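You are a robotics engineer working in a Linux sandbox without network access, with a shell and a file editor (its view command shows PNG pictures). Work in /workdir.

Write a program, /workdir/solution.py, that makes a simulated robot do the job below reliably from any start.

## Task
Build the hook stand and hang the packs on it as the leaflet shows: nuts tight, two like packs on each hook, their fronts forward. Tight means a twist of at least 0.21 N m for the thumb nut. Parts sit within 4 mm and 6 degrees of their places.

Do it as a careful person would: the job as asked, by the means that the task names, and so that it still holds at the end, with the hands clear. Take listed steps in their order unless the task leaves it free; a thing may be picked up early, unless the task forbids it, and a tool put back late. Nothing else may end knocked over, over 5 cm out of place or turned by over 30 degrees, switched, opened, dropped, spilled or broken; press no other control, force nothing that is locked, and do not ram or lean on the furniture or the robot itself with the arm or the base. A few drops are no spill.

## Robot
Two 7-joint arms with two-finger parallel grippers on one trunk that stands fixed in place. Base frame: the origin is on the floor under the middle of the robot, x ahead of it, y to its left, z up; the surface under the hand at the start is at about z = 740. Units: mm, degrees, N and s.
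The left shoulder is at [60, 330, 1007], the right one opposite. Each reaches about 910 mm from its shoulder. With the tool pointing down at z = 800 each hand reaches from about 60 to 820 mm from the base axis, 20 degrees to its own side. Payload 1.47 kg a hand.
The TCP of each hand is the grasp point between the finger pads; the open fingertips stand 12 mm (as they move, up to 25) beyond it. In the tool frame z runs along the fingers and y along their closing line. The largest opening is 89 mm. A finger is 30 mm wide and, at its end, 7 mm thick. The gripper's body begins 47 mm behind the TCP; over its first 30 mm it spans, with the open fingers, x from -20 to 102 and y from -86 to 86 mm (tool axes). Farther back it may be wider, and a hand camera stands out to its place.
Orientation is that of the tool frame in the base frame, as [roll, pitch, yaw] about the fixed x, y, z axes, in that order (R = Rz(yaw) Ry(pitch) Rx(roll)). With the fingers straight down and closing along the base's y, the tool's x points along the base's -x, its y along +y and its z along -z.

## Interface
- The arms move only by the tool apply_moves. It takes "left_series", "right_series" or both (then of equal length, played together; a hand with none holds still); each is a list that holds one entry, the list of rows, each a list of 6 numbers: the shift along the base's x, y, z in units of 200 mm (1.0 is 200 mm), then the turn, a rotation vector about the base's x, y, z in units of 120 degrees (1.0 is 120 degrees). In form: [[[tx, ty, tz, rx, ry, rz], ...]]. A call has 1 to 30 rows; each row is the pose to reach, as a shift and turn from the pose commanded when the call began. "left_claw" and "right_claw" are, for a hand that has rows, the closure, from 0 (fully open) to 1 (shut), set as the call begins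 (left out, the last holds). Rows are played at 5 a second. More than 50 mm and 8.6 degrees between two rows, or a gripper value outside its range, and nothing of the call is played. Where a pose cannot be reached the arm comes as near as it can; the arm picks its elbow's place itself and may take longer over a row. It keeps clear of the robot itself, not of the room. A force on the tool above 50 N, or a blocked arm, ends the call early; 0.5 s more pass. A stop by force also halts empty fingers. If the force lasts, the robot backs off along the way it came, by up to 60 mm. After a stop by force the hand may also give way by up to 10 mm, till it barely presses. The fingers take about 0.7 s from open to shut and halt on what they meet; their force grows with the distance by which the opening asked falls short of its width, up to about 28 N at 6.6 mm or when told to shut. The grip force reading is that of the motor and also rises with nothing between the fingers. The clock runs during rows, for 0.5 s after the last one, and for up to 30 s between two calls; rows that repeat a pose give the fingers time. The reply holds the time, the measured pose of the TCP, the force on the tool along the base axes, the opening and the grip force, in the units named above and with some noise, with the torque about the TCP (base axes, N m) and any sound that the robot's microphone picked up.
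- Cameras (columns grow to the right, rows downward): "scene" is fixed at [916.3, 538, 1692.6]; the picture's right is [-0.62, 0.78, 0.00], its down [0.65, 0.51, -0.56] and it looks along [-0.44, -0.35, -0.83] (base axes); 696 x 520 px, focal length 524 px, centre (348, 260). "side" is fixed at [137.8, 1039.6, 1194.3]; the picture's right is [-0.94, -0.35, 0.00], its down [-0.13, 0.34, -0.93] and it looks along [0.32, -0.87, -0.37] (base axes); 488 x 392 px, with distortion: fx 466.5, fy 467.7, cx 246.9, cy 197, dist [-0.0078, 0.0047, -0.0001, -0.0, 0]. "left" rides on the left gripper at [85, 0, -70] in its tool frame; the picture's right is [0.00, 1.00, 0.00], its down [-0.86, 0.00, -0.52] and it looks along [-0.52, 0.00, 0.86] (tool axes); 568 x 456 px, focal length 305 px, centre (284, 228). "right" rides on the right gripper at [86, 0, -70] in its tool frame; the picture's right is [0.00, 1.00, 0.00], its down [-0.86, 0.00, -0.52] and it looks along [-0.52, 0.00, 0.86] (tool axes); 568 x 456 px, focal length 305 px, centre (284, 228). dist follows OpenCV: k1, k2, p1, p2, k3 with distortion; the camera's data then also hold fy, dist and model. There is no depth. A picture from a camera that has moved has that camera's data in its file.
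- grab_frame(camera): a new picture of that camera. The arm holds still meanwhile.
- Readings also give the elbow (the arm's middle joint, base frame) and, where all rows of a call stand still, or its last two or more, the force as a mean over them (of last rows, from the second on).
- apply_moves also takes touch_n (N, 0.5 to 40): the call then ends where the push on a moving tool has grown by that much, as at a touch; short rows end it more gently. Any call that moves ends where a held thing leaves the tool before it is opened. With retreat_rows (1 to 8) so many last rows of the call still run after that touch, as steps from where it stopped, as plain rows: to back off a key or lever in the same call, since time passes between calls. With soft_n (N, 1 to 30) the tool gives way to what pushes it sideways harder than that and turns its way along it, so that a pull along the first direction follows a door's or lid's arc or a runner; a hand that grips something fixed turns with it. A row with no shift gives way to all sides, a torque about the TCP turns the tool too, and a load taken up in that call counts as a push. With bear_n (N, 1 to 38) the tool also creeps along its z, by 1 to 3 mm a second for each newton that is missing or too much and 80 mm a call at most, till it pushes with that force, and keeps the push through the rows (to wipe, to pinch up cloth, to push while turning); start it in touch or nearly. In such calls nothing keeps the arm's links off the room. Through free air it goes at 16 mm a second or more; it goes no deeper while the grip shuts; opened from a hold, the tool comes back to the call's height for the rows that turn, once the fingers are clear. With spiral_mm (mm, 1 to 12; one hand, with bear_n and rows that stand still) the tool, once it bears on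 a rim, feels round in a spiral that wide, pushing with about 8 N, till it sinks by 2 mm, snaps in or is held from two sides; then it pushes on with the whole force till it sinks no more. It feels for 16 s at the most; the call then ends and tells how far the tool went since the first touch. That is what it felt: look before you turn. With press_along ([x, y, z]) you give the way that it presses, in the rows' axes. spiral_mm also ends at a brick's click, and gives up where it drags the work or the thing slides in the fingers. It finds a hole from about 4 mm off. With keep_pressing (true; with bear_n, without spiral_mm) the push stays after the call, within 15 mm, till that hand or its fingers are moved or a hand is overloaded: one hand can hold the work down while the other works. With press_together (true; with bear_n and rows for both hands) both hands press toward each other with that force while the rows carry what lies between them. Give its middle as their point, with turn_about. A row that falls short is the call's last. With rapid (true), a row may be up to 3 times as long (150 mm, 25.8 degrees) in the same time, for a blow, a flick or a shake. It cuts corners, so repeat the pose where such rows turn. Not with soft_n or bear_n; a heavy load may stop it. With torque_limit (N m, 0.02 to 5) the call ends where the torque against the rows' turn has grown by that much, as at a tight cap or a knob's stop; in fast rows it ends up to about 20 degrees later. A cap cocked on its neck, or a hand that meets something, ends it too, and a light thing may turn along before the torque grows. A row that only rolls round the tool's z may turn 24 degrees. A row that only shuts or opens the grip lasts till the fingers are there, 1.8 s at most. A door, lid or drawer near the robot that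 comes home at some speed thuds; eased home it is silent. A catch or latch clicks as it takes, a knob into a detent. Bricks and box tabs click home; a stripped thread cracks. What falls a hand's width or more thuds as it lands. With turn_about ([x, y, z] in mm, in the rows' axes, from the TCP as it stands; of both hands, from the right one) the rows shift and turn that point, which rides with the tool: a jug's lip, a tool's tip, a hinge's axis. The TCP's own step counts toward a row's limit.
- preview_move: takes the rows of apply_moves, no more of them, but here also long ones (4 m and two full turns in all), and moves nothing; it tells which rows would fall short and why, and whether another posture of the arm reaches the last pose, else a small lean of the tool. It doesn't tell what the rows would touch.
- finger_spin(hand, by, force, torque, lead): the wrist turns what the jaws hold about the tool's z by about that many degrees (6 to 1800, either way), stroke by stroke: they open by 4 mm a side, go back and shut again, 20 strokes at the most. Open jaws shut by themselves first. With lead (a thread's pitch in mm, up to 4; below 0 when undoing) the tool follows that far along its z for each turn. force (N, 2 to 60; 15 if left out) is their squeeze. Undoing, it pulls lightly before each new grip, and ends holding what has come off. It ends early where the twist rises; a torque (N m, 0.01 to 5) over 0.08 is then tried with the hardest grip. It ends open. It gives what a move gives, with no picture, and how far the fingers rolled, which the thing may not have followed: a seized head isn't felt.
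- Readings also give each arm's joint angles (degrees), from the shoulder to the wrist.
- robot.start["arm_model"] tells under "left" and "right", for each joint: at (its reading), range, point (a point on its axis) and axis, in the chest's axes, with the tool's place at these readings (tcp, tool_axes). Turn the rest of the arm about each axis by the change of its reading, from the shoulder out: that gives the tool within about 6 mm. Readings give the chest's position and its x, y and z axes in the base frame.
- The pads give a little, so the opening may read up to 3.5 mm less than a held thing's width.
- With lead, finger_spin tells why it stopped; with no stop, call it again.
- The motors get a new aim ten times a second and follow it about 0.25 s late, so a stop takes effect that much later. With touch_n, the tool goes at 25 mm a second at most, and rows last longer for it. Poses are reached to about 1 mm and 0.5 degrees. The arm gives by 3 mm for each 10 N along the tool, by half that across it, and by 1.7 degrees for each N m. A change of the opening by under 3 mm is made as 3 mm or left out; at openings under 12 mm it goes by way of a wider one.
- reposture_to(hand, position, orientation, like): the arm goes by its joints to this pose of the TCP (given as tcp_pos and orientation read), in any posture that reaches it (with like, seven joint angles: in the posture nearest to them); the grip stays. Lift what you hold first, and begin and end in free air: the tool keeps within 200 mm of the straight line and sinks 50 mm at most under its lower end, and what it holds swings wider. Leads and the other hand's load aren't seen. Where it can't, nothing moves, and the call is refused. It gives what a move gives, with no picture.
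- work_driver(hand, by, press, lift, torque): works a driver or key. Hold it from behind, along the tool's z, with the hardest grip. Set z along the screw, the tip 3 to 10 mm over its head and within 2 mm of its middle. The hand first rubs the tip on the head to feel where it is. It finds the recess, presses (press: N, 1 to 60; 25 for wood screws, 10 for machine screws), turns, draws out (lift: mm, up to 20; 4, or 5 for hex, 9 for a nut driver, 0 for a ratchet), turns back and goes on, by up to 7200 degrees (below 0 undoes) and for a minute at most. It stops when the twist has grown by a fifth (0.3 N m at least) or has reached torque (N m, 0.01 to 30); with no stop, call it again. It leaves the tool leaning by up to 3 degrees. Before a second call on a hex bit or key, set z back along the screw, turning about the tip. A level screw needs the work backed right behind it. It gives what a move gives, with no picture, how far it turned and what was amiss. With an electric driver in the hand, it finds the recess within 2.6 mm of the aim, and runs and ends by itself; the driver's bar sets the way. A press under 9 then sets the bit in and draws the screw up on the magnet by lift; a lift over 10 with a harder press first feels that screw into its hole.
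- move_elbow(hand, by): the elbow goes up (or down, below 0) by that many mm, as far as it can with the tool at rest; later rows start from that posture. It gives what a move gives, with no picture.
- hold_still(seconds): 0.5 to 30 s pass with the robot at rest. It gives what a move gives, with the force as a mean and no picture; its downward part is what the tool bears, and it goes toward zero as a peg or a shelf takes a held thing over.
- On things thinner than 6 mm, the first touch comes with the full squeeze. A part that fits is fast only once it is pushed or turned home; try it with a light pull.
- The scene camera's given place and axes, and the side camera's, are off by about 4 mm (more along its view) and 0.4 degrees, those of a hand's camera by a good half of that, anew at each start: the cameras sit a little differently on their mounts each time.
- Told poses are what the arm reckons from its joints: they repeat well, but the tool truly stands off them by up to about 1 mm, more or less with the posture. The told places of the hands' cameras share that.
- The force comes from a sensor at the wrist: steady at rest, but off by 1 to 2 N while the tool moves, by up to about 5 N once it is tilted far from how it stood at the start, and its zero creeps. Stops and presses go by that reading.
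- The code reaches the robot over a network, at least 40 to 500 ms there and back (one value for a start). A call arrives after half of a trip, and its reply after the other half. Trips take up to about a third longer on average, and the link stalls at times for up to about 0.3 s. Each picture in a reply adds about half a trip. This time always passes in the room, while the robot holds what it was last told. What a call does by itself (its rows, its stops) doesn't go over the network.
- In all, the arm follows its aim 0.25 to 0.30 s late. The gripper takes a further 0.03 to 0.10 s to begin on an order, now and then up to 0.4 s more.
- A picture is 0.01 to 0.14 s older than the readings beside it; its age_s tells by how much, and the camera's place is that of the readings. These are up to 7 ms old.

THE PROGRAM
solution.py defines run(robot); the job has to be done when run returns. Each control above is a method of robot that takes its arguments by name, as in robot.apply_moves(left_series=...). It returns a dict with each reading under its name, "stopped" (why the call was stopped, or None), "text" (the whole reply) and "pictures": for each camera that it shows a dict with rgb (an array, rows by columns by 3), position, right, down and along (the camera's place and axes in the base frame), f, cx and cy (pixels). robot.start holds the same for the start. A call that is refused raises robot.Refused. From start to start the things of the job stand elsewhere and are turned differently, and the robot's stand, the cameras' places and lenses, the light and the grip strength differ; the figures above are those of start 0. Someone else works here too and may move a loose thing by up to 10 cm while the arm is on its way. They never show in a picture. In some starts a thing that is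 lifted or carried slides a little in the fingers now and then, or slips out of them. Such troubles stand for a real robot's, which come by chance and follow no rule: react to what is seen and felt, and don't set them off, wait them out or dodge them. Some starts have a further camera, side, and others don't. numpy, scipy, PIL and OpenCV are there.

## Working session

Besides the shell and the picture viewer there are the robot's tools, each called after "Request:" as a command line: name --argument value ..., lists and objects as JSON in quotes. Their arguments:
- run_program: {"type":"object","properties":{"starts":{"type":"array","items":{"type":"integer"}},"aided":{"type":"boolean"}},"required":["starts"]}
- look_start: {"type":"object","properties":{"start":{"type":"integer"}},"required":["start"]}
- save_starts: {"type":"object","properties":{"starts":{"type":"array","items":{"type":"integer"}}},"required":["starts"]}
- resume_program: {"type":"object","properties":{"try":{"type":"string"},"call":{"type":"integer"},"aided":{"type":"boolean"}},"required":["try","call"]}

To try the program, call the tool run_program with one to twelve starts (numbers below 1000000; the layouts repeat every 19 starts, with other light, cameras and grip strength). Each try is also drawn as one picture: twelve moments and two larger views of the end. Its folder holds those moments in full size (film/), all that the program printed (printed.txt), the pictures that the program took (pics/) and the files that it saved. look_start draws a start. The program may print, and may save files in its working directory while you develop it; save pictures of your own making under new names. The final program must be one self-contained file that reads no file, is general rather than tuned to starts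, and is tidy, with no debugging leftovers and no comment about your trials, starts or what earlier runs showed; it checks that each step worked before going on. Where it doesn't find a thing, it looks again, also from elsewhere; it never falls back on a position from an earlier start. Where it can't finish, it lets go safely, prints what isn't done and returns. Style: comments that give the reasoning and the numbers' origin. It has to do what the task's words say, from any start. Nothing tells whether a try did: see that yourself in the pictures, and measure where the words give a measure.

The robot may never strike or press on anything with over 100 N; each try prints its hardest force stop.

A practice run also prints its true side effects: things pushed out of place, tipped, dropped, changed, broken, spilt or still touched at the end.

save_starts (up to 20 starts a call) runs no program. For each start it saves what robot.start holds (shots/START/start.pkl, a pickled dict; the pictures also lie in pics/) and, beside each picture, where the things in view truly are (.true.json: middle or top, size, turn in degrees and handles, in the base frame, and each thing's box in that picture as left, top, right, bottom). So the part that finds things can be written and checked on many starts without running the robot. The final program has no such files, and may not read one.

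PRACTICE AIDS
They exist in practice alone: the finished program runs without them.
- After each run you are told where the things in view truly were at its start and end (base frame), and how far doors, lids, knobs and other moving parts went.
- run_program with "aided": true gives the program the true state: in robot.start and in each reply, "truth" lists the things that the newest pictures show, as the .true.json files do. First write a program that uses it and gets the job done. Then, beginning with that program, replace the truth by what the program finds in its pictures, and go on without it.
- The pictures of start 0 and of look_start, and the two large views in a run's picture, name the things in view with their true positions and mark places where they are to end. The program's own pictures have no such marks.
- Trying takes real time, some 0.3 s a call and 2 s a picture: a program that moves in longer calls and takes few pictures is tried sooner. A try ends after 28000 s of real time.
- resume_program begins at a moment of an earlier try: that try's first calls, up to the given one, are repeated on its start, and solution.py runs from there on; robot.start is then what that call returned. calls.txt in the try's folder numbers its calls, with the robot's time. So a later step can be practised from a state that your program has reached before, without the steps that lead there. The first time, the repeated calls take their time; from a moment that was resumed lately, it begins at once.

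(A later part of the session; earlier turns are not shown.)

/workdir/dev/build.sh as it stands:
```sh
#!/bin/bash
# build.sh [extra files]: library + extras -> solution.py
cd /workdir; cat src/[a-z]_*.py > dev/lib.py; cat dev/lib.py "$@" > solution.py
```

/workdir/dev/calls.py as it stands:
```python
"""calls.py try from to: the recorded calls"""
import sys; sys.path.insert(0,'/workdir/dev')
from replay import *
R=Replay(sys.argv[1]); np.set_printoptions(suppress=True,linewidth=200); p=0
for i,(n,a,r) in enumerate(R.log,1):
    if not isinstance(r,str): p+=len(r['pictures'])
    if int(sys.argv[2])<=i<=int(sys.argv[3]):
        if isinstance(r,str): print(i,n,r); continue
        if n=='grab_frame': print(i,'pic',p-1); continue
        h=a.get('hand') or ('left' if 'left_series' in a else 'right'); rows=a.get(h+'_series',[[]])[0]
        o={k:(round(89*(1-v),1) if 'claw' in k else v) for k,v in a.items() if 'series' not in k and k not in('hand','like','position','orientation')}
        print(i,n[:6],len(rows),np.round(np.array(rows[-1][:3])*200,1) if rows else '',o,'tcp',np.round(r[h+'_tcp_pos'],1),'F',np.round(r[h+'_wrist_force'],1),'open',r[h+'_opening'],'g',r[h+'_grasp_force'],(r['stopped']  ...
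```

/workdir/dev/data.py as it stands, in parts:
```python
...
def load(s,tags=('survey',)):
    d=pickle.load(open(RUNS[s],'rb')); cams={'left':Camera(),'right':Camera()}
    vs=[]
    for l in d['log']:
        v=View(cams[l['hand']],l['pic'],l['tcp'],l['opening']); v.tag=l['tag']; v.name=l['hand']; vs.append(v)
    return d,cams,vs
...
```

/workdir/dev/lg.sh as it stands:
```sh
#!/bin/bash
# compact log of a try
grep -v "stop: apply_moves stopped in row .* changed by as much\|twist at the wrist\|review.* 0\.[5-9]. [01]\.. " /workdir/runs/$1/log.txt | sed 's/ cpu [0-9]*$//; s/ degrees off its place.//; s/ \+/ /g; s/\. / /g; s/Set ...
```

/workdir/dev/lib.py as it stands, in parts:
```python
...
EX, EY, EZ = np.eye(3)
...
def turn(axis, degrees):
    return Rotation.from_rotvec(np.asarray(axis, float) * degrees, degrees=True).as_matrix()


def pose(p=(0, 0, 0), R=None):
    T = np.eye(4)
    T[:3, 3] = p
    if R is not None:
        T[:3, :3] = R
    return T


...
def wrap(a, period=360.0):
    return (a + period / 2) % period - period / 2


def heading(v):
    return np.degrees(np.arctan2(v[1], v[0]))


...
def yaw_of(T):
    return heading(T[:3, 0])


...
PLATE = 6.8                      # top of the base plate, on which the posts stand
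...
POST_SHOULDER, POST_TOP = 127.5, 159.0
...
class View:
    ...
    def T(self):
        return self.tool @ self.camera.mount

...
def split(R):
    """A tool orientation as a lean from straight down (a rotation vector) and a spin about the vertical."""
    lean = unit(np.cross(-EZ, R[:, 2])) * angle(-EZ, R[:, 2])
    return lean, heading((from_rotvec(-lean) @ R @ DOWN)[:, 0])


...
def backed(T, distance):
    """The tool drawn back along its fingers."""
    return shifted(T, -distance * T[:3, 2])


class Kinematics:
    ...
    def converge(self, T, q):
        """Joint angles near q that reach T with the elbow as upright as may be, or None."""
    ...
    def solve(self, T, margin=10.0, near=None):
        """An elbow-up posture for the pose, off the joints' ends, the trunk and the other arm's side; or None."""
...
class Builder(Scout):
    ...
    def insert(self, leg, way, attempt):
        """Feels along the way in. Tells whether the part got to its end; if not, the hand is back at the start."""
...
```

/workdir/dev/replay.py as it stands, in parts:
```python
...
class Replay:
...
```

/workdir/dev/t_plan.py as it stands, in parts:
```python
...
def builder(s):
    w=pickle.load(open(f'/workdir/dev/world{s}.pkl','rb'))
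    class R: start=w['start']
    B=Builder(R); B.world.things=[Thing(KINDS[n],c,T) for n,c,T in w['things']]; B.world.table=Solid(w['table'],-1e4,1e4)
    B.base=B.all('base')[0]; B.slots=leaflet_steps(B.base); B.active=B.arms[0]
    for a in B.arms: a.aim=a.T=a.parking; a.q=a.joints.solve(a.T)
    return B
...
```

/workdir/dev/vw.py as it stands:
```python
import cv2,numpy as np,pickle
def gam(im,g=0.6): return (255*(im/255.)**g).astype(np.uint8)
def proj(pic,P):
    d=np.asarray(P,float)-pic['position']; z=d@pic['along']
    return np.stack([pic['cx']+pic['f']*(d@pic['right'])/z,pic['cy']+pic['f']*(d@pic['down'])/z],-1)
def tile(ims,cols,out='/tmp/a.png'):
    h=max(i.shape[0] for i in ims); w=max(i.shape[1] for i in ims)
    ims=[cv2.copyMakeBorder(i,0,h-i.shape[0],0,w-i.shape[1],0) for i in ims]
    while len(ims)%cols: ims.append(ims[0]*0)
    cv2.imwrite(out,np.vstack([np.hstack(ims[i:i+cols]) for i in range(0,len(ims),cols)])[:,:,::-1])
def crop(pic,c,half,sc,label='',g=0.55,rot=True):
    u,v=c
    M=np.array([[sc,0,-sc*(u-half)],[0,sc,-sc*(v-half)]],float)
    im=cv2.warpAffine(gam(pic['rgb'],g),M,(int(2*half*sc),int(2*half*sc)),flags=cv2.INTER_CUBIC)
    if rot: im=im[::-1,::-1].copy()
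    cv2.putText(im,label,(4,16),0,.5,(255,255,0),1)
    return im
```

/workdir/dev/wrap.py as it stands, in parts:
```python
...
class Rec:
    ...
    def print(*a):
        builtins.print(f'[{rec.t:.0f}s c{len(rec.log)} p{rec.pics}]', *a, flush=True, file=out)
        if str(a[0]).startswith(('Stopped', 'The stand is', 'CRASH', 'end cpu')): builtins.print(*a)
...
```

```bash
cd /workdir && bash dev/lg.sh 013_start6 | sed -n 8,24p; python3 dev/calls.py 013_start6 168 187 60; python3 - <<'E'
import sys; sys.path.insert(0,'dev')
from vw import *
fs=['runs/013_start6/film/08_574s.png','runs/013_start6/film/11_1172s.png']
ims=[cv2.imread(f)[...,::-1] for f in fs]; print(ims[0].shape)
tile([gam(i,.8) for i in ims],2)
E
```

```text
[270s c112 p43] ! the bar slipped out of the fingers.
[270s c112 p43] The bar is not where it was.
[290s c122 p48] left bar [367 -43 740.] -> crossbar cost 3.4 tilts 0 0 G [ 0 0 28.]
[327s c138 p52] The crossbar sits 1.3 mm and 1.6
[335s c142 p54] left nut [276 -55 740.] -> left nut cost 4.2 tilts 3 0 G [ 0 0 34.]
[522s c159 p58] The left nut sits 0.6 mm and 0.5
[539s c164 p60] The right post sits 1.0 mm and 2.0
[559s c172 p62] right nut [467 129 748.] -> right nut cost 3.9 tilts 2 0 G [ 0 0 34.]
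[581s c180 p64] in hand [-2.1 -0 0.9] [-0 5.1 0 ]
[610s c193 p68] stop: apply_moves stopped in row 10 (right hand): the held thing left the tool; the commanded pose is now th
[610s c193 p68] ! the nut slipped out of the fingers.
[610s c193 p68] The nut is not where it was.
[803s c288 p112] ! there was no part for the right nut.
[905s c329 p130] ! there was no part for the right nut.
[979s c363 p146] ! there was no part for the right nut.
[1064s c400 p162] ! there was no part for the right nut.
[1155s c443 p182] ! there was no part for the right nut.
168 repost 0  {} tcp [ 470.6 -237.4 1139.4] F [-0.1  0.  -0.4] open 88.8 g 0.1  
169 apply_ 12 [ -43.9  294.8 -268.3] {} tcp [425.7  57.2 871.7] F [-0.1 -0.1 -0.2] open 88.8 g 0.1  
170 pic 60
171 apply_ 14 [42.6 69.6 26.1] {} tcp [468.3 126.5 897.5] F [ 0.   0.  -0.8] open 88.8 g 0.1  
172 pic 61
173 apply_ 23 [-1.4 -0.9 29.9] {'right_claw': 43.0} tcp [467.1 126.3 927.7] F [-0.1 -0.1 -0.6] open 42.8 g 0.1  
174 apply_ 6 [ -0.1  -0.1 -90. ] {} tcp [466.6 126.5 837.1] F [-0.1  0.1 -0.3] open 42.8 g 0.0  
175 pic 62
176 apply_ 12 [  0.5   2.7 -54.8] {'touch_n': 5} tcp [467.6 128.7 782.7] F [-0.2  0.1 -0.5] open 42.8 g 0.1  
177 apply_ 2 [0. 0. 0.] {'right_claw': 19.0} tcp [467.6 128.7 782.9] F [-0.2  0.1 -0.6] open 27.9 g 20.2  
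178 apply_ 7 [ 0.  0. 42.] {} tcp [467.7 129.2 825.2] F [-0.1  0.  -0.7] open 27.9 g 19.3  
179 apply_ 20 [  38.  -351.8  128.6] {} tcp [ 505.1 -222.5  953.5] F [ 0.  -0.1 -0.8] open 27.6 g 23.7  
180 pic 63
181 apply_ 12 [ -2.2  -0.4 -29.4] {'touch_n': 7} tcp [ 503.9 -223.1  935.5] F [ 0.2  0.3 -0.4] open 27.6 g 23.6 stopped in row 10 (right hand): the force on the tool change 
182 apply_ 6 [-0.8 -0.2 17. ] {} tcp [ 503.  -223.8  952.6] F [-0.3 -0.1 -1.2] open 27.2 g 23.3  
183 pic 64
184 apply_ 12 [ -0.5  -0.1 -28.8] {'touch_n': 7} tcp [ 502.8 -223.2  935.4] F [ 0.   0.  -0.2] open 27.2 g 23.4 stopped in row 10 (right hand): the force on the tool change 
185 apply_ 6 [-0.2 -0.7 16.9] {} tcp [ 502.  -223.8  952.4] F [-0.2  0.  -1. ] open 27.2 g 23.0  
186 pic 65
187 apply_ 12 [  0.1  -0.8 -28.8] {'touch_n': 7} tcp [ 502.3 -223.7  935.3] F [ 0.4  2.2 -0.4] open 27.2 g 23.1 stopped in row 10 (right hand): the force on the tool change 
(400, 640, 3)
```

View /tmp/a.png

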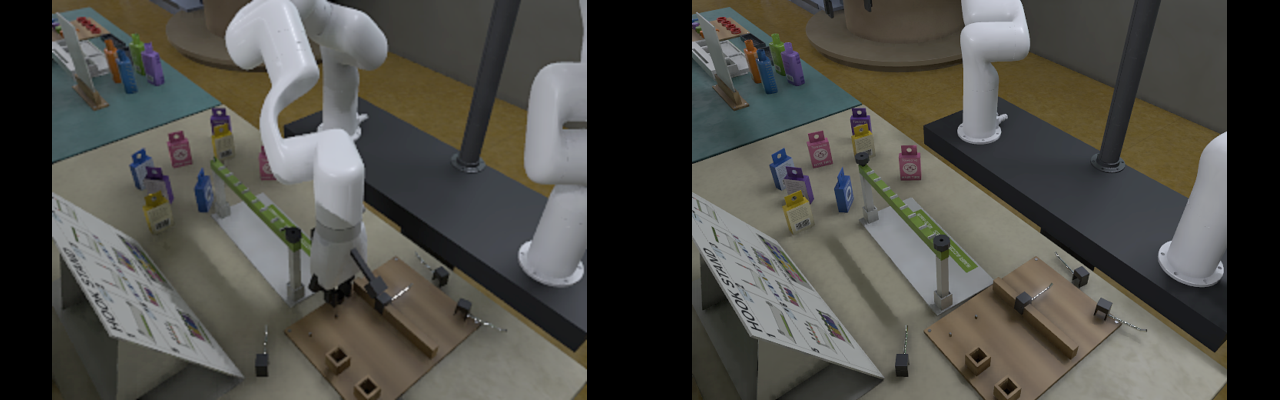

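```bash
cd /workdir && cat > /tmp/n.py <<'E'
import sys; sys.path.insert(0,'/workdir/dev')
from replay import *
np.set_printoptions(suppress=True,linewidth=200)
for d in sorted(glob.glob('/workdir/runs/01[123]_*')):
    try: R=Replay(os.path.basename(d))
    except Exception as e: continue
    grip=None; last=None; prev=None
    for i,(n,a,r) in enumerate(R.log,1):
        if isinstance(r,str) or n=='grab_frame': continue
        h=a.get('hand') or ('left' if 'left_series' in a else 'right')
        if a.get(h+'_claw') and abs(89*(1-a[h+'_claw'])-19)<.1: grip=(r[h+'_tcp_pos'][2],r[h+'_opening'],r[h+'_grasp_force'])
        if a.get('touch_n')==7: last=r[h+'_tcp_pos'][2]
        if n=='finger_spin':
            if prev!='finger_spin': print(); print(d[14:],h,'grip',grip,'touch',last,'over bar',round(last-(grip[0]-(748 if grip[0]>779 else 740))-894.3,1),end=' ')
            print(r[h+'_tcp_pos'][2],r['stopped'][:12] if r['stopped'] else '-',end=' | ')
        prev=n
print()
R=Replay('013_start0')
for n,a,r in R.log:
    if n=='finger_spin': print([l for l in r['text'].split('\n') if not l.startswith(('left','right','chest','t:'))][:3])
E
python3 /tmp/n.py | cut -c1-330
```

```text
012_start14 left grip (771.5, 26.9, 27.0) touch 932.6 over bar 6.8 929.5 - | 928.4 - | 928.8 the twist at | 
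012_start16 left grip (771.2, 28.0, 23.3) touch 932.2 over bar 6.7 929.9 - | 928.3 - | 929.6 the twist at | 
013_start0 left grip (773.8, 27.7, 28.2) touch 934.6 over bar 6.5 931.6 - | 929.7 - | 929.4 the twist at | 
013_start0 left grip (774.9, 27.3, 27.3) touch 935.9 over bar 6.7 933.6 - | 933.0 - | 933.3 the twist at | 
013_start1 left grip (782.1, 27.2, 27.3) touch 934.8 over bar 6.4 932.9 - | 930.7 - | 930.6 the twist at | 
013_start1 right grip (777.2, 28.0, 22.6) touch 928.5 over bar -3.0 925.7 - | 922.8 - | 922.4 the twist at | 
013_start12 right grip (769.5, 27.2, 23.2) touch 930.4 over bar 6.6 927.2 - | 927.5 - | 927.8 the twist at | 
013_start12 left grip (769.6, 28.0, 21.0) touch 929.8 over bar 5.9 926.3 - | 924.1 - | 923.0 the twist at | 
013_start5 left grip (777.5, 26.8, 27.1) touch 930.2 over bar -1.6 927.2 - | 925.1 - | 924.7 the twist at | 
013_start5 left grip (774.4, 28.5, 22.2) touch 935.4 over bar 6.7 932.3 - | 931.4 - | 931.0 the twist at | 
013_start6 left grip (774.3, 26.8, 23.8) touch 935.0 over bar 6.4 931.9 - | 931.1 - | 931.0 the twist at | 
013_start8 left grip (774.1, 26.9, 21.4) touch 935.0 over bar 6.6 932.5 - | 929.3 - | 929.6 the twist at | 
013_start8 left grip (769.8, 26.9, 16.2) touch 929.3 over bar 5.2 928.9 - | 928.7 - | 929.0 the twist at | 
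013_start9 right grip (775.7, 27.5, 16.4) touch 935.3 over bar 5.3 933.7 - | 933.6 - | 933.2 the twist at | 
013_start9 left grip (770.3, 26.7, 15.6) touch 931.2 over bar 6.6 928.5 - | 927.1 - | 927.6 the twist at | 
['fingers rolled: 1070.0', 'strokes: 7']
['fingers rolled: 900.0', 'strokes: 6']
['fingers rolled: 195.0', 'strokes: 4', 'stopped: the twist at the wrist rose to the torque asked for']
['fingers rolled: 1060.0', 'strokes: 7']
['fingers rolled: 900.0', 'strokes: 6']
['fingers rolled: 204.0', 'strokes: 4', 'stopped: the twist at the wrist rose to the torque asked for']
```

```bash
cd /workdir && cat dev/t_rest.py dev/t_plan.py; sed -n 1,136p dev/mock.py; python3 - <<'E'
import pickle,numpy as np
np.set_printoptions(suppress=True,linewidth=200)
s=pickle.load(open('/workdir/shots/0/start.pkl','rb'))
for h in ('left','right'):
    m=s['arm_model'][h]; print({k:np.round(v,2).tolist() for k,v in m.items() if k in('range','at')})
E
```

```text
"""each kind dropped in each rest near its start place or the stand: can the planner recover?"""
import sys; sys.path.insert(0,'/workdir/dev')
from t_plan import *
s=int(sys.argv[1]); rng=np.random.default_rng(int(sys.argv[2]))
B=builder(s); done=set()
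for slot in B.slots:
    if slot.kind.name not in done or slot.name in ('right nut','hook 4','front yellow pack'):
        done.add(slot.kind.name)
        things=B.parts_for(slot); thing=things[0]; others=things[1:]
        for o in others: o.colour='x'
        T0=thing.T
        for ri,R in enumerate(thing.kind.rests):
            for near in (T0[:2,3],slot.poses()[-1][:2,3]):
                for k in range(500):
                    p=near+rng.normal(0,30+k,2); T=thing.kind.resting(turn(EZ,rng.uniform(0,360))@R,p,level_under(np.r_[p,0],B.world.things)+.02)
                    if B.world.gap(thing.shape,[T],[thing])>-.01 and B.world.table.distance(np.r_[p,720])<-30: break
                save=[(t,t.T) for t in B.world.things]; thing.T=T; out=[]
                fill(B,slot,out); print(s,slot.name,'up',R[2].round().astype(int),p.round(),' '.join(out),flush=True)
                for t,X in save: t.T=X
                slot.thing=thing.slot=None
        for o in others: o.colour=slot.colour
    fill(B,slot,[])
import os; os.environ['OMP_NUM_THREADS']=os.environ['OPENBLAS_NUM_THREADS']='1'
import sys,pickle,time; sys.path.insert(0,'/workdir/dev')
from lib import *
def builder(s):
    w=pickle.load(open(f'/workdir/dev/world{s}.pkl','rb'))
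    class R: start=w['start']
    B=Builder(R); B.world.things=[Thing(KINDS[n],c,T) for n,c,T in w['things']]; B.world.table=Solid(w['table'],-1e4,1e4)
    B.base=B.all('base')[0]; B.slots=leaflet_steps(B.base); B.active=B.arms[0]
    for a in B.arms: a.aim=a.T=a.parking; a.q=a.joints.solve(a.T)
    return B
def tilts(leg):
    a,b=leg.thing.T@leg.before@leg.grip.G,leg.goal.poses()[-1]@leg.after@leg.grip.G
    return f"{angle(a[:3,2],-EZ):.0f}/{angle(b[:3,2],-EZ):.0f}"
def fill(B,slot,out):
    for k in range(5):
        t0=time.time()
        try: leg=B.choose(slot)
        except Trouble: out.append(f'FAIL:{slot.name}({time.time()-t0:.0f}s)'); return False
        dt=time.time()-t0; tl=tilts(leg)
        out.append(f"{leg.arm.name[0].upper()}{leg.thing.kind.name[0] if leg.thing.shape is not POST else 'o'}{'' if leg.goal is slot else '>spot'}{leg.cost:.0f}"+('' if tl=='0/0' else f'[{tl}]')+(f'({dt:.0f}s)' if dt>1.5 else ''))
        B.active=leg.arm; leg.thing.T=leg.goal.poses()[-1]; leg.thing.seen_by=leg.arm
        for m in leg.goal.mates: m.thing.seen_by=leg.arm
        if leg.goal is slot: slot.thing=leg.thing; leg.thing.slot=slot; leg.thing.placed=True; return True
    out.append('LOOP:'+slot.name); return False
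if __name__=='__main__':
    for s in map(int,sys.argv[1:]):
        B=builder(s); out=[]
        for slot in B.slots:
            if not fill(B,slot,out): break
        print(s,' '.join(out),flush=True)
"""offline stand-in for the robot: flat-shaded pictures, no real physics. usage: mock.py layout [slip prob] [seed]"""
import os; os.environ['OMP_NUM_THREADS']=os.environ['OPENBLAS_NUM_THREADS']='1'
import sys,pickle,time; sys.path.insert(0,'/workdir/dev')
from lib import *
import lib
cv2.setNumThreads(1)
TAB=np.array([120,112,95.])
def hue(h,d,b=0): return TAB*np.exp(np.array([d*np.cos(np.radians(h)),0,d*np.sin(np.radians(h))])+b)
COL={k:hue(v[0],.65,-.25) for k,v in HUES.items()}
COL.update(wood=TAB*np.exp([.2,0,-.15])*.8,grey=TAB*np.exp([0,0,.15])*1.3,dark=np.array([25,25,27.]),white=TAB*np.exp([0,0,.12])*1.6)
def painted(t):
    n=t.kind.name; S=t.shape.solids
    if n=='base': return [(s,COL['white']*.85) for s in S]+[(Solid(BASE_LABEL,PLATE-.5,PLATE+.03),COL['green'])]+[(box(x-10.4,x+10.4,34.6,55.4,38,39.03),COL['white']*.45) for x in (-146,146)]
    if n=='easel': return [(S[0],COL['white']),(Solid(LEAFLET_LABEL,-.5,.3,LEAFLET),COL['green']),(Solid(rectangle(22,181,17,85.5),-.5,.1,LEAFLET),COL['white']*.7)]
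    if n=='bar': return [(S[0],COL['green'])]+[(s,COL['white']) for s in S[1:]]
    if n=='hook': return [(s,COL['dark']) for s in S[:3]]+[(s,COL['white']*1.2) for s in S[3:]]
    if n=='pack': return [(s,COL[t.colour]) for s in S]+[(box(-25.9,25.9,10,10.95,0,70),COL['white']),(rod((0,-1.03,PACK_HOLE),(0,1.03,PACK_HOLE),6),TAB)]
    return [(s,COL[t.colour]) for s in S]
class Refused(Exception): pass
class Mock:
    Refused=Refused
    def __init__(s,layout,slip=0,seed=0):
        w=pickle.load(open(f'/workdir/dev/world{layout}.pkl','rb')); s.start=w['start']; s.rng=np.random.default_rng(seed); s.slip=slip
        s.W=World(); s.W.things=[Thing(KINDS[n],c,T) for n,c,T in w['things']]; s.table=Solid(w['table'],700,740)
        s.paint={t:painted(t) for t in s.W.things}
        s.arms={n:Arm(s,n) for n in ('left','right')}; s.held={n:None for n in s.arms}; s.t=0; s.pics=0; s.calls=0; s.hits=0
        s.base=[t for t in s.W.things if t.shape is BASE][0]; s.slots=leaflet_steps(s.base); s.doom=None; s.moves=0
        s.uv=np.stack(np.meshgrid(np.arange(568.),np.arange(456.)),-1); s.d=np.concatenate([(s.uv-(283.5,227.5))/305,np.ones((456,568,1))],-1).astype(np.float32)
        s.noise=s.rng.normal(0,1.2,(456,568,3)).astype(np.float32)
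    def reply(s,stopped=None):
        r=dict(stopped=stopped,text='',t=s.t); s.calls+=1
        for n,a in s.arms.items():
            r[n+'_tcp_pos']=a.T[:3,3].copy(); r[n+'_orientation']=Rotation.from_matrix(a.T[:3,:3]).as_euler('xyz',degrees=True); r[n+'_joint angles']=a.q; r[n+'_opening']=a.opening
        return r
    def grab_frame(s,camera):
        a=s.arms[camera]; C=a.T@MOUNT; o=C[:3,3]; rays=s.d@C[:3,:3].T.astype(np.float32); s.pics+=1; s.t+=.3
        z=np.full((456,568),1e9,np.float32); im=np.empty((456,568,3),np.float32); im[:]=(70,50,20)
        items=[(s.table,TAB,np.eye(4))]+[(so,c,t.T) for t in s.W.things for so,c in s.paint[t]]+[(so,np.array([18,18,18.]),a.T) for so in hand_shape(a.opening)[1].solids]
        for so,c,T in items:
            q=carry(inv(C)@T,so.V)
            if q[:,2].max()<5: continue
            if q[:,2].min()<5: x0,y0,x1,y1=0,0,568,456
            else:
                uv=q[:,:2]/q[:,2:]*305+(283.5,227.5); x0,y0=np.maximum(uv.min(0).astype(int)-1,0); x1,y1=np.minimum(uv.max(0).astype(int)+2,(568,456))
                if x1<=x0 or y1<=y0: continue
            N=(so.N@T[:3,:3].T).astype(np.float32); room=(so.D-so.N@carry(inv(T),o)).astype(np.float32)
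            R=rays[y0:y1,x0:x1]; near=np.zeros(R.shape[:2],np.float32); far=near+1e9; sh=near.copy()
            for n,r in zip(N,room):
                rate=R@n+np.float32(1e-12); t=r/rate; m=(rate<0)&(t>near); near[m]=t[m]; sh[m]=.78+.22*n[2]+.14*n[0]+.07*n[1]
                np.minimum(far,np.where(rate>0,t,1e9),out=far)
            m=(near<far)&(near>0)&(near<z[y0:y1,x0:x1]); z[y0:y1,x0:x1][m]=near[m]; im[y0:y1,x0:x1][m]=sh[m][:,None]*c
        rgb=np.clip(cv2.GaussianBlur(im,(0,0),.7)+s.noise,0,255).astype(np.uint8); s.last=rgb
        return dict(pictures={camera:dict(rgb=rgb,f=305.,cx=284,cy=228,right=C[:3,0],down=C[:3,1],along=C[:3,2])})
    def seat(s,t):
        for sl in s.slots:
            if sl.kind is t.kind and all(m.thing for m in sl.mates) and sl.thing in (None,t):
                P=sl.poses()[-1]; h=PACK_HOLE if t.shape is PACK else SADDLE_ROOF if t.shape is HOOK else 0; d=(carry(t.T,(0,0,h))-carry(P,(0,0,h)))
                if norm(d[:2])<(12 if t.shape is PACK else 2.5) and tilt_of(t.T)<6 and -5<d[2]<12: return sl,P
        return None,None
    def fall(s,t,wild):
        xy=t.middle[:2]
        for k in range(300):
            R=max((R@S[:3,:3] for R in t.kind.rests for S in t.kind.twins),key=lambda R:R[2]@t.T[2,:3])
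            R=from_rotvec(unit(np.cross(t.T[:3,:3]@R[2],EZ))*angle(t.T[:3,:3]@R[2],EZ))@t.T[:3,:3]
            if wild: R=turn(EZ,s.rng.uniform(0,360) if t.shape is not BAR else yaw_of(t.T)+s.rng.normal(0,10+k))@t.kind.rests[s.rng.integers(len(t.kind.rests))]
            p=xy+(s.rng.normal(0,15+k,2) if wild else 0); T=t.kind.resting(R,p,level_under(np.r_[p,0],s.W.things)+.02)
            if not wild or (s.W.gap(t.shape,[T],[t])>-.01 and s.table.distance(np.r_[p,720])<-19): break
        if not wild and apart(T,t.T)[0]>3: print('   ## released from a height',t,np.round(apart(T,t.T),1))
        t.T=T
    def claw(s,n,w):
        a=s.arms[n]
        if s.held[n]:
            t,G,width=s.held[n]
            if w<width: return
            s.held[n]=None; s.doom=None; sl,P=s.seat(t)
            if sl:
                sl.thing=t; t.slot=sl; t.T=min((t.T@S for S in t.kind.alike),key=lambda S:apart(S,P)[1])
                if t.shape is not PACK: t.T=P
            else: s.fall(t,False)
        else:
            tip=fingertip(w)
            g=np.stack(np.meshgrid(np.arange(-15,15.1,2),np.arange(tip-43,tip,2)),-1).reshape(-1,2)
            for t in s.W.things:
                if not t.kind.loose or norm(t.middle-a.T[:3,3])>200 or w>=a.opening: continue
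                y=np.arange(-a.opening/2,a.opening/2,.4); P=np.stack(np.broadcast_arrays(g[:,None,0],y[None],g[:,None,1]),-1)
                ins=(t.shape.distance(carry(inv(t.T)@a.T,P))<0).any(0)
                if ins.any() and np.ptp(y[ins])>w:
                    t.T=shifted(t.T,-a.T[:3,1]*(y[ins].min()+y[ins].max())/2); a.opening=np.ptp(y[ins]); s.held[n]=(t,inv(t.T)@a.T,a.opening); s.asked=w
                    if t.slot: t.slot.thing=None; t.slot=None
                    s.doom=s.rng.integers(5,30) if s.rng.random()<s.slip else None
                    return
        a.opening=w
    def apply_moves(s,touch_n=None,**k):
        n='left' if 'left_series' in k else 'right'; a=s.arms[n]; rows=k[n+'_series'][0]; assert 1<=len(rows)<=30
        if n+'_claw' in k: s.claw(n,(1-k[n+'_claw'])*89)
        A=prev=a.aim; s.t+=.8; stop=None; hit=False
        for r in rows:
            T=pose(A[:3,3]+np.array(r[:3])*200,from_rotvec(np.array(r[3:])*120)@A[:3,:3]); d,w=apart(T,prev); prev=T
            if d>50 or w>8.6: raise Refused(f'row {d} {w}')
            s.t+=max(.2,d/25) if touch_n else .2
            q=a.joints.solve(T,-4,a.q)
            if q is None and abs(a.q[2])<30: print('   ## out of reach',n,T[:3,3].round(),a.q.round())
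            a.q=a.q if q is None else q; a.aim=a.T=T; t=None
            if s.held[n]:
                t,G,_=s.held[n]; t.T=T@inv(G); sl,P=s.seat(t)
                up=(P[2,3]+(6 if t.shape is NUT else 0)-t.T[2,3]) if sl else level_under(t.middle,s.W.things)-lowest(t.shape,t.T)
                if up>0:
                    a.T=shifted(T,up*EZ); t.T=a.T@inv(G)
                    if up>3.3 and touch_n: a.aim=a.T; stop='force on the tool changed'; break
                elif not touch_n and d>10 and s.W.gap(t.shape,[t.T],[t])<-1 and not hit: print('   ## load hits',t,t.T[:3,3].round()); hit=True; s.hits+=1
                if s.doom is not None:
                    s.doom-=1
                    if s.doom<0: s.held[n]=s.doom=None; s.fall(t,True); a.opening=s.asked; stop='the held thing left the tool'; print('   ## slip',t,t.middle.round(),'up',t.T[2,:3].round(1)); break
            room=s.W.hand_room(a.opening,[a.T],[t])
            if room<-.3 and not hit: print('   ## hand hits',n,round(room,1),a.T[:3,3].round()); hit=True; s.hits+=1
            if s.slip and not s.held[n] and s.moves<2 and s.rng.random()<.004:
                c=min((t for t in s.W.things if t.kind.loose and not t.slot and t.shape is not POST),key=lambda t:norm(t.middle-T[:3,3]),default=None)
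                if c and norm(c.middle-T[:3,3])>130:
                    S=turned(shifted(c.T,np.r_[s.rng.uniform(-70,70,2),0]),turn(EZ,s.rng.uniform(-40,40)),c.middle)
                    if s.W.gap(c.shape,[S],[c])>10 and s.table.distance(np.r_[S[:2,3],720])<-19: c.T=S; s.moves+=1; print('   ## moved',c)
        return s.reply(stop)
    def reposture_to(s,hand,position,orientation,like=None):
        a=s.arms[hand]; a.aim=a.T=pose(position,Rotation.from_euler('xyz',orientation,degrees=True).as_matrix()); a.q=np.array(like); s.t+=5; return s.reply()
    def finger_spin(s,hand,**k):
        a=s.arms[hand]; s.claw(hand,41); a.aim=a.T=shifted(a.T,-6*EZ); s.t+=150; return s.reply('the twist at the wrist rose to the torque asked for')
if __name__=='__main__':
    m=Mock(int(sys.argv[1]),float(sys.argv[2]) if len(sys.argv)>2 else 0,int(sys.argv[3]) if len(sys.argv)>3 else 0)
    tr=Builder.transfer
    def transfer(self,leg):
        a,b=leg.thing.T@leg.before@leg.grip.G,leg.goal.poses()[-1]@leg.after@leg.grip.G
        print(f"[{m.t:.0f}s cpu {time.process_time():.0f}] {leg.arm.name} {leg.thing} -> {getattr(leg.goal,'name','spot')} cost {leg.cost:.1f} tilts {angle(a[:3,2],-EZ):.0f} {angle(b[:3,2],-EZ):.0f}",flush=True); tr(self,leg)
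    Builder.transfer=transfer
    lib.print=lambda *a: None if (' sits ' in a[0] and float(a[0].split(' sits ')[1].split()[0])<1.5) or a[0].startswith('review') else print(*a,flush=True)
    try: run(m)
    finally: cv2.imwrite('/tmp/mock.png',m.last[...,::-1])
    print('layout',sys.argv[1:],'sim',round(m.t),'pics',m.pics,'calls',m.calls,'cpu',round(time.process_time()),'hits',m.hits,'filled',sum(sl.thing is not None and sl.thing.colour==sl.colour for sl in m.slots))
{'at': [-62.67, -40.1, 42.0, 125.58, 25.72, 86.73, 150.37], 'range': [[-175.0, 175.0], [-116.0, 118.0], [-175.0, 175.0], [-3.0, 181.0], [-175.0, 175.0], [-95.0, 178.0], [-175.0, 175.0]]}
{'at': [30.86, 1.17, 3.79, 102.78, -0.04, 75.99, -145.28], 'range': [[-175.0, 175.0], [-116.0, 118.0], [-175.0, 175.0], [-3.0, 181.0], [-175.0, 175.0], [-95.0, 178.0], [-175.0, 175.0]]}
```

```bash
cd /workdir && bash dev/build.sh dev/wrap.py && cat > /tmp/h.py <<'E'
import sys; sys.path.insert(0,'/workdir/dev')
from t_plan import *
np.set_printoptions(suppress=True,linewidth=200)
for s in (0,3,9,17):
    B=builder(s); T=B.base.T@pose((0,45,PLATE+POST_SHOULDER+12)); print('layout',s,T[:3,3].round(),round(yaw_of(T)))
    for arm in B.arms[:1]:
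        for a in (-45,0,45,135,180,225):
            for side in (1,-1):
                z=turn(EZ,a)@T[:3,1]; y=side*EZ; tool=pose(T[:3,3]-18*z,np.c_[np.cross(y,z),y,z])
                q=arm.joints.solve(tool); k=arm.joints
                wrist=backed(tool,247)[:3,3]; h=heading(wrist-k.shoulder); alt=[]
                for q5,q6 in ((0,-40),(90,60),(-90,60),(180,60)):
                    for q7 in (-90,90):
                        r=k.converge(tool,(k.sense*h,10,0,110,q5,q6,q7))
                        if r is not None:
                            r[[4,6]]=wrap(r[[4,6]])
                            if not any(np.abs(r-x).max()<40 for x in alt): alt.append(r.round())
                print(arm.name,a,side,'wrist',wrist.round(),None if q is None else q.round(),'|',*alt)
E
python3 /tmp/h.py | cut -c1-220
```

```text
layout 0 [492.  35. 886.] -94
left -45 1 wrist [319. 235. 886.] [ 24.  14.  -2. 153. 152.  79. -84.] | [ 24.  49.  -3. 141. -27. -99.  87.] [ 21.  14.   0. 153. 152.  79. -84.]
left -45 -1 wrist [319. 235. 886.] [ 24.  14.  -2. 153. 152.  79.  96.] | [ 21.  49.   0. 141. -28. -99. -95.] [ 22.  14.   0. 153. 152.  79.  96.]
left 0 1 wrist [228.  54. 886.] [  57.   18.    0.  146. -126.   81. -103.] | [ 54.  50.   4. 132.  53. -94.  90.] [  57.   18.    0.  146. -126.   81. -103.]
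left 0 -1 wrist [228.  54. 886.] [  57.   18.    0.  146. -126.   81.   77.] | [ 59.  50.  -0. 133.  54. -91. -88.] [  57.   18.    0.  146. -126.   81.   77.]
left 45 1 wrist [ 292. -138.  886.] [  66.   41.   -1.  106.  -76.   98. -122.] | [  58.   72.    7.   70.   95. -102.   53.] [  64.   41.    1.  106.  -77.   99. -122.]
left 45 -1 wrist [ 292. -138.  886.] [ 66.  41.  -1. 106. -76.  98.  58.] | [  63.   72.   -0.   70.  101.  -98. -127.] [ 64.  41.   1. 106. -77.  99.  58.]
left 135 1 wrist [ 666. -166.  886.] None |
left 135 -1 wrist [ 666. -166.  886.] None |
left 180 1 wrist [757.  15. 886.] None |
left 180 -1 wrist [757.  15. 886.] None |
left 225 1 wrist [693. 208. 886.] [  7.  64.   1.  64.  61. 121. -46.] | [  8.  64.   0.  64.  61. 121. -46.]
left 225 -1 wrist [693. 208. 886.] [  7.  64.   1.  64.  61. 121. 134.] | [  8.  64.  -0.  64.  62. 122. 134.]
layout 3 [475. -63. 886.] -93
left -45 1 wrist [299. 134. 886.] None | [ 42.  50.  -2. 135.  -8. -94.  91.] [ 40.  18.   0. 146. 171.  74. -88.]
left -45 -1 wrist [299. 134. 886.] None | [ 39.  49.   0. 135.  -9. -94. -91.] [ 40.  18.  -0. 146. 171.  74.  92.]
left 0 1 wrist [211. -48. 886.] None | [ 65.  56.   5. 112.  64. -88.  77.] [  66.   27.    1.  130. -115.   80. -111.]
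left 0 -1 wrist [211. -48. 886.] None | [  69.   56.   -0.  112.   66.  -85. -101.] [  66.   27.    1.  130. -115.   80.   70.]
left 45 1 wrist [ 278. -240.  886.] [  72.   54.   -1.   82.  -73.  105. -132.] | [  72.   54.   -1.   81.  -73.  105. -132.]
left 45 -1 wrist [ 278. -240.  886.] [ 72.  54.  -1.  82. -73. 105.  48.] | [ 72.  54.  -1.  81. -73. 105.  48.]
left 135 1 wrist [ 652. -261.  886.] None |
left 135 -1 wrist [ 652. -261.  886.] None |
left 180 1 wrist [740. -79. 886.] None |
left 180 -1 wrist [740. -79. 886.] None |
left 225 1 wrist [673. 113. 886.] [ 16.  63.   1.  65.  68. 113. -43.] | [ 17.  64.   0.  65.  69. 114. -43.]
left 225 -1 wrist [673. 113. 886.] [ 16.  63.   1.  65.  68. 113. 137.] | [ 17.  64.  -0.  65.  69. 114. 137.]
layout 9 [544. -87. 886.] 65
left -45 1 wrist [ 636. -335.  886.] None |
left -45 -1 wrist [ 636. -335.  886.] None |
left 0 1 wrist [ 785. -198.  886.] None |
left 0 -1 wrist [ 785. -198.  886.] None |
left 45 1 wrist [792.   5. 886.] None |
left 45 -1 wrist [792.   5. 886.] None |
left 135 1 wrist [452. 162. 886.] [ 25.  30.   1. 125. 133.  72. -72.] | [ 25.  57.  -4. 108. -47. -82. 103.] [ 25.  30.   0. 124. 133.  72. -72.]
left 135 -1 wrist [452. 162. 886.] [ 25.  30.   1. 125. 133.  72. 108.] | [ 22.  57.   0. 108. -49. -80. -79.] [ 26.  30.  -0. 125. 133.  72. 108.]
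left 180 1 wrist [303.  24. 886.] [  51.   27.   -1.  130. -153.   69. -100.] | [ 50.  54.   3. 118.  27. -83.  84.] [  49.   27.    0.  130. -153.   69. -100.]
left 180 -1 wrist [303.  24. 886.] [  51.   27.   -1.  130. -153.   69.   80.] | [ 52.  54.  -0. 118.  28. -83. -94.] [  49.   27.    0.  130. -153.   69.   80.]
left 225 1 wrist [ 295. -179.  886.] [  66.   46.   -2.   97.  -93.   86. -127.] | [ 64.  87.   5.  36.  83. -88.  33.] [  64.   46.    1.   97.  -94.   87. -127.]
left 225 -1 wrist [ 295. -179.  886.] [ 66.  46.  -2.  97. -93.  86.  53.] | [  66.   87.   -1.   37.   88.  -86. -146.] [ 64.  46.   1.  97. -94.  87.  53.]
layout 17 [504. -26. 886.] 1
left -45 1 wrist [ 320. -216.  886.] [  67.   53.   -1.   84.  -73.  104. -131.] | [  67.   53.   -1.   83.  -73.  104. -131.]
left -45 -1 wrist [ 320. -216.  886.] [ 67.  53.  -1.  84. -73. 104.  49.] | [ 67.  53.  -1.  83. -73. 104.  49.]
left 0 1 wrist [ 508. -291.  886.] None |
left 0 -1 wrist [ 508. -291.  886.] None |
left 45 1 wrist [ 694. -210.  886.] None |
left 45 -1 wrist [ 694. -210.  886.] None |
left 135 1 wrist [689. 164. 886.] [ 12.  64.   1.  65.  68. 114. -43.] | [ 12.  64.   0.  65.  69. 114. -43.]
left 135 -1 wrist [689. 164. 886.] [ 12.  64.   1.  65.  68. 114. 137.] | [ 12.  64.  -0.  65.  69. 115. 137.]
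left 180 1 wrist [501. 239. 886.] [ 12.  32.   1. 122. 102.  84. -65.] | [ 16.  61.  -6.  98. -75. -89. 112.] [ 12.  32.   0. 122. 102.  84. -65.]
left 180 -1 wrist [501. 239. 886.] [ 12.  32.   1. 122. 102.  84. 115.] | [ 11.  60.   0.  99. -79. -86. -69.] [ 13.  32.   0. 122. 102.  84. 115.]
left 225 1 wrist [314. 159. 886.] None | [ 36.  49.  -2. 135.  -9. -95.  91.] [ 34.  17.   0. 147. 170.  74. -87.]
left 225 -1 wrist [314. 159. 886.] None | [ 34.  49.   0. 135. -10. -94. -91.] [ 35.  18.  -0. 147. 170.  74.  93.]
```

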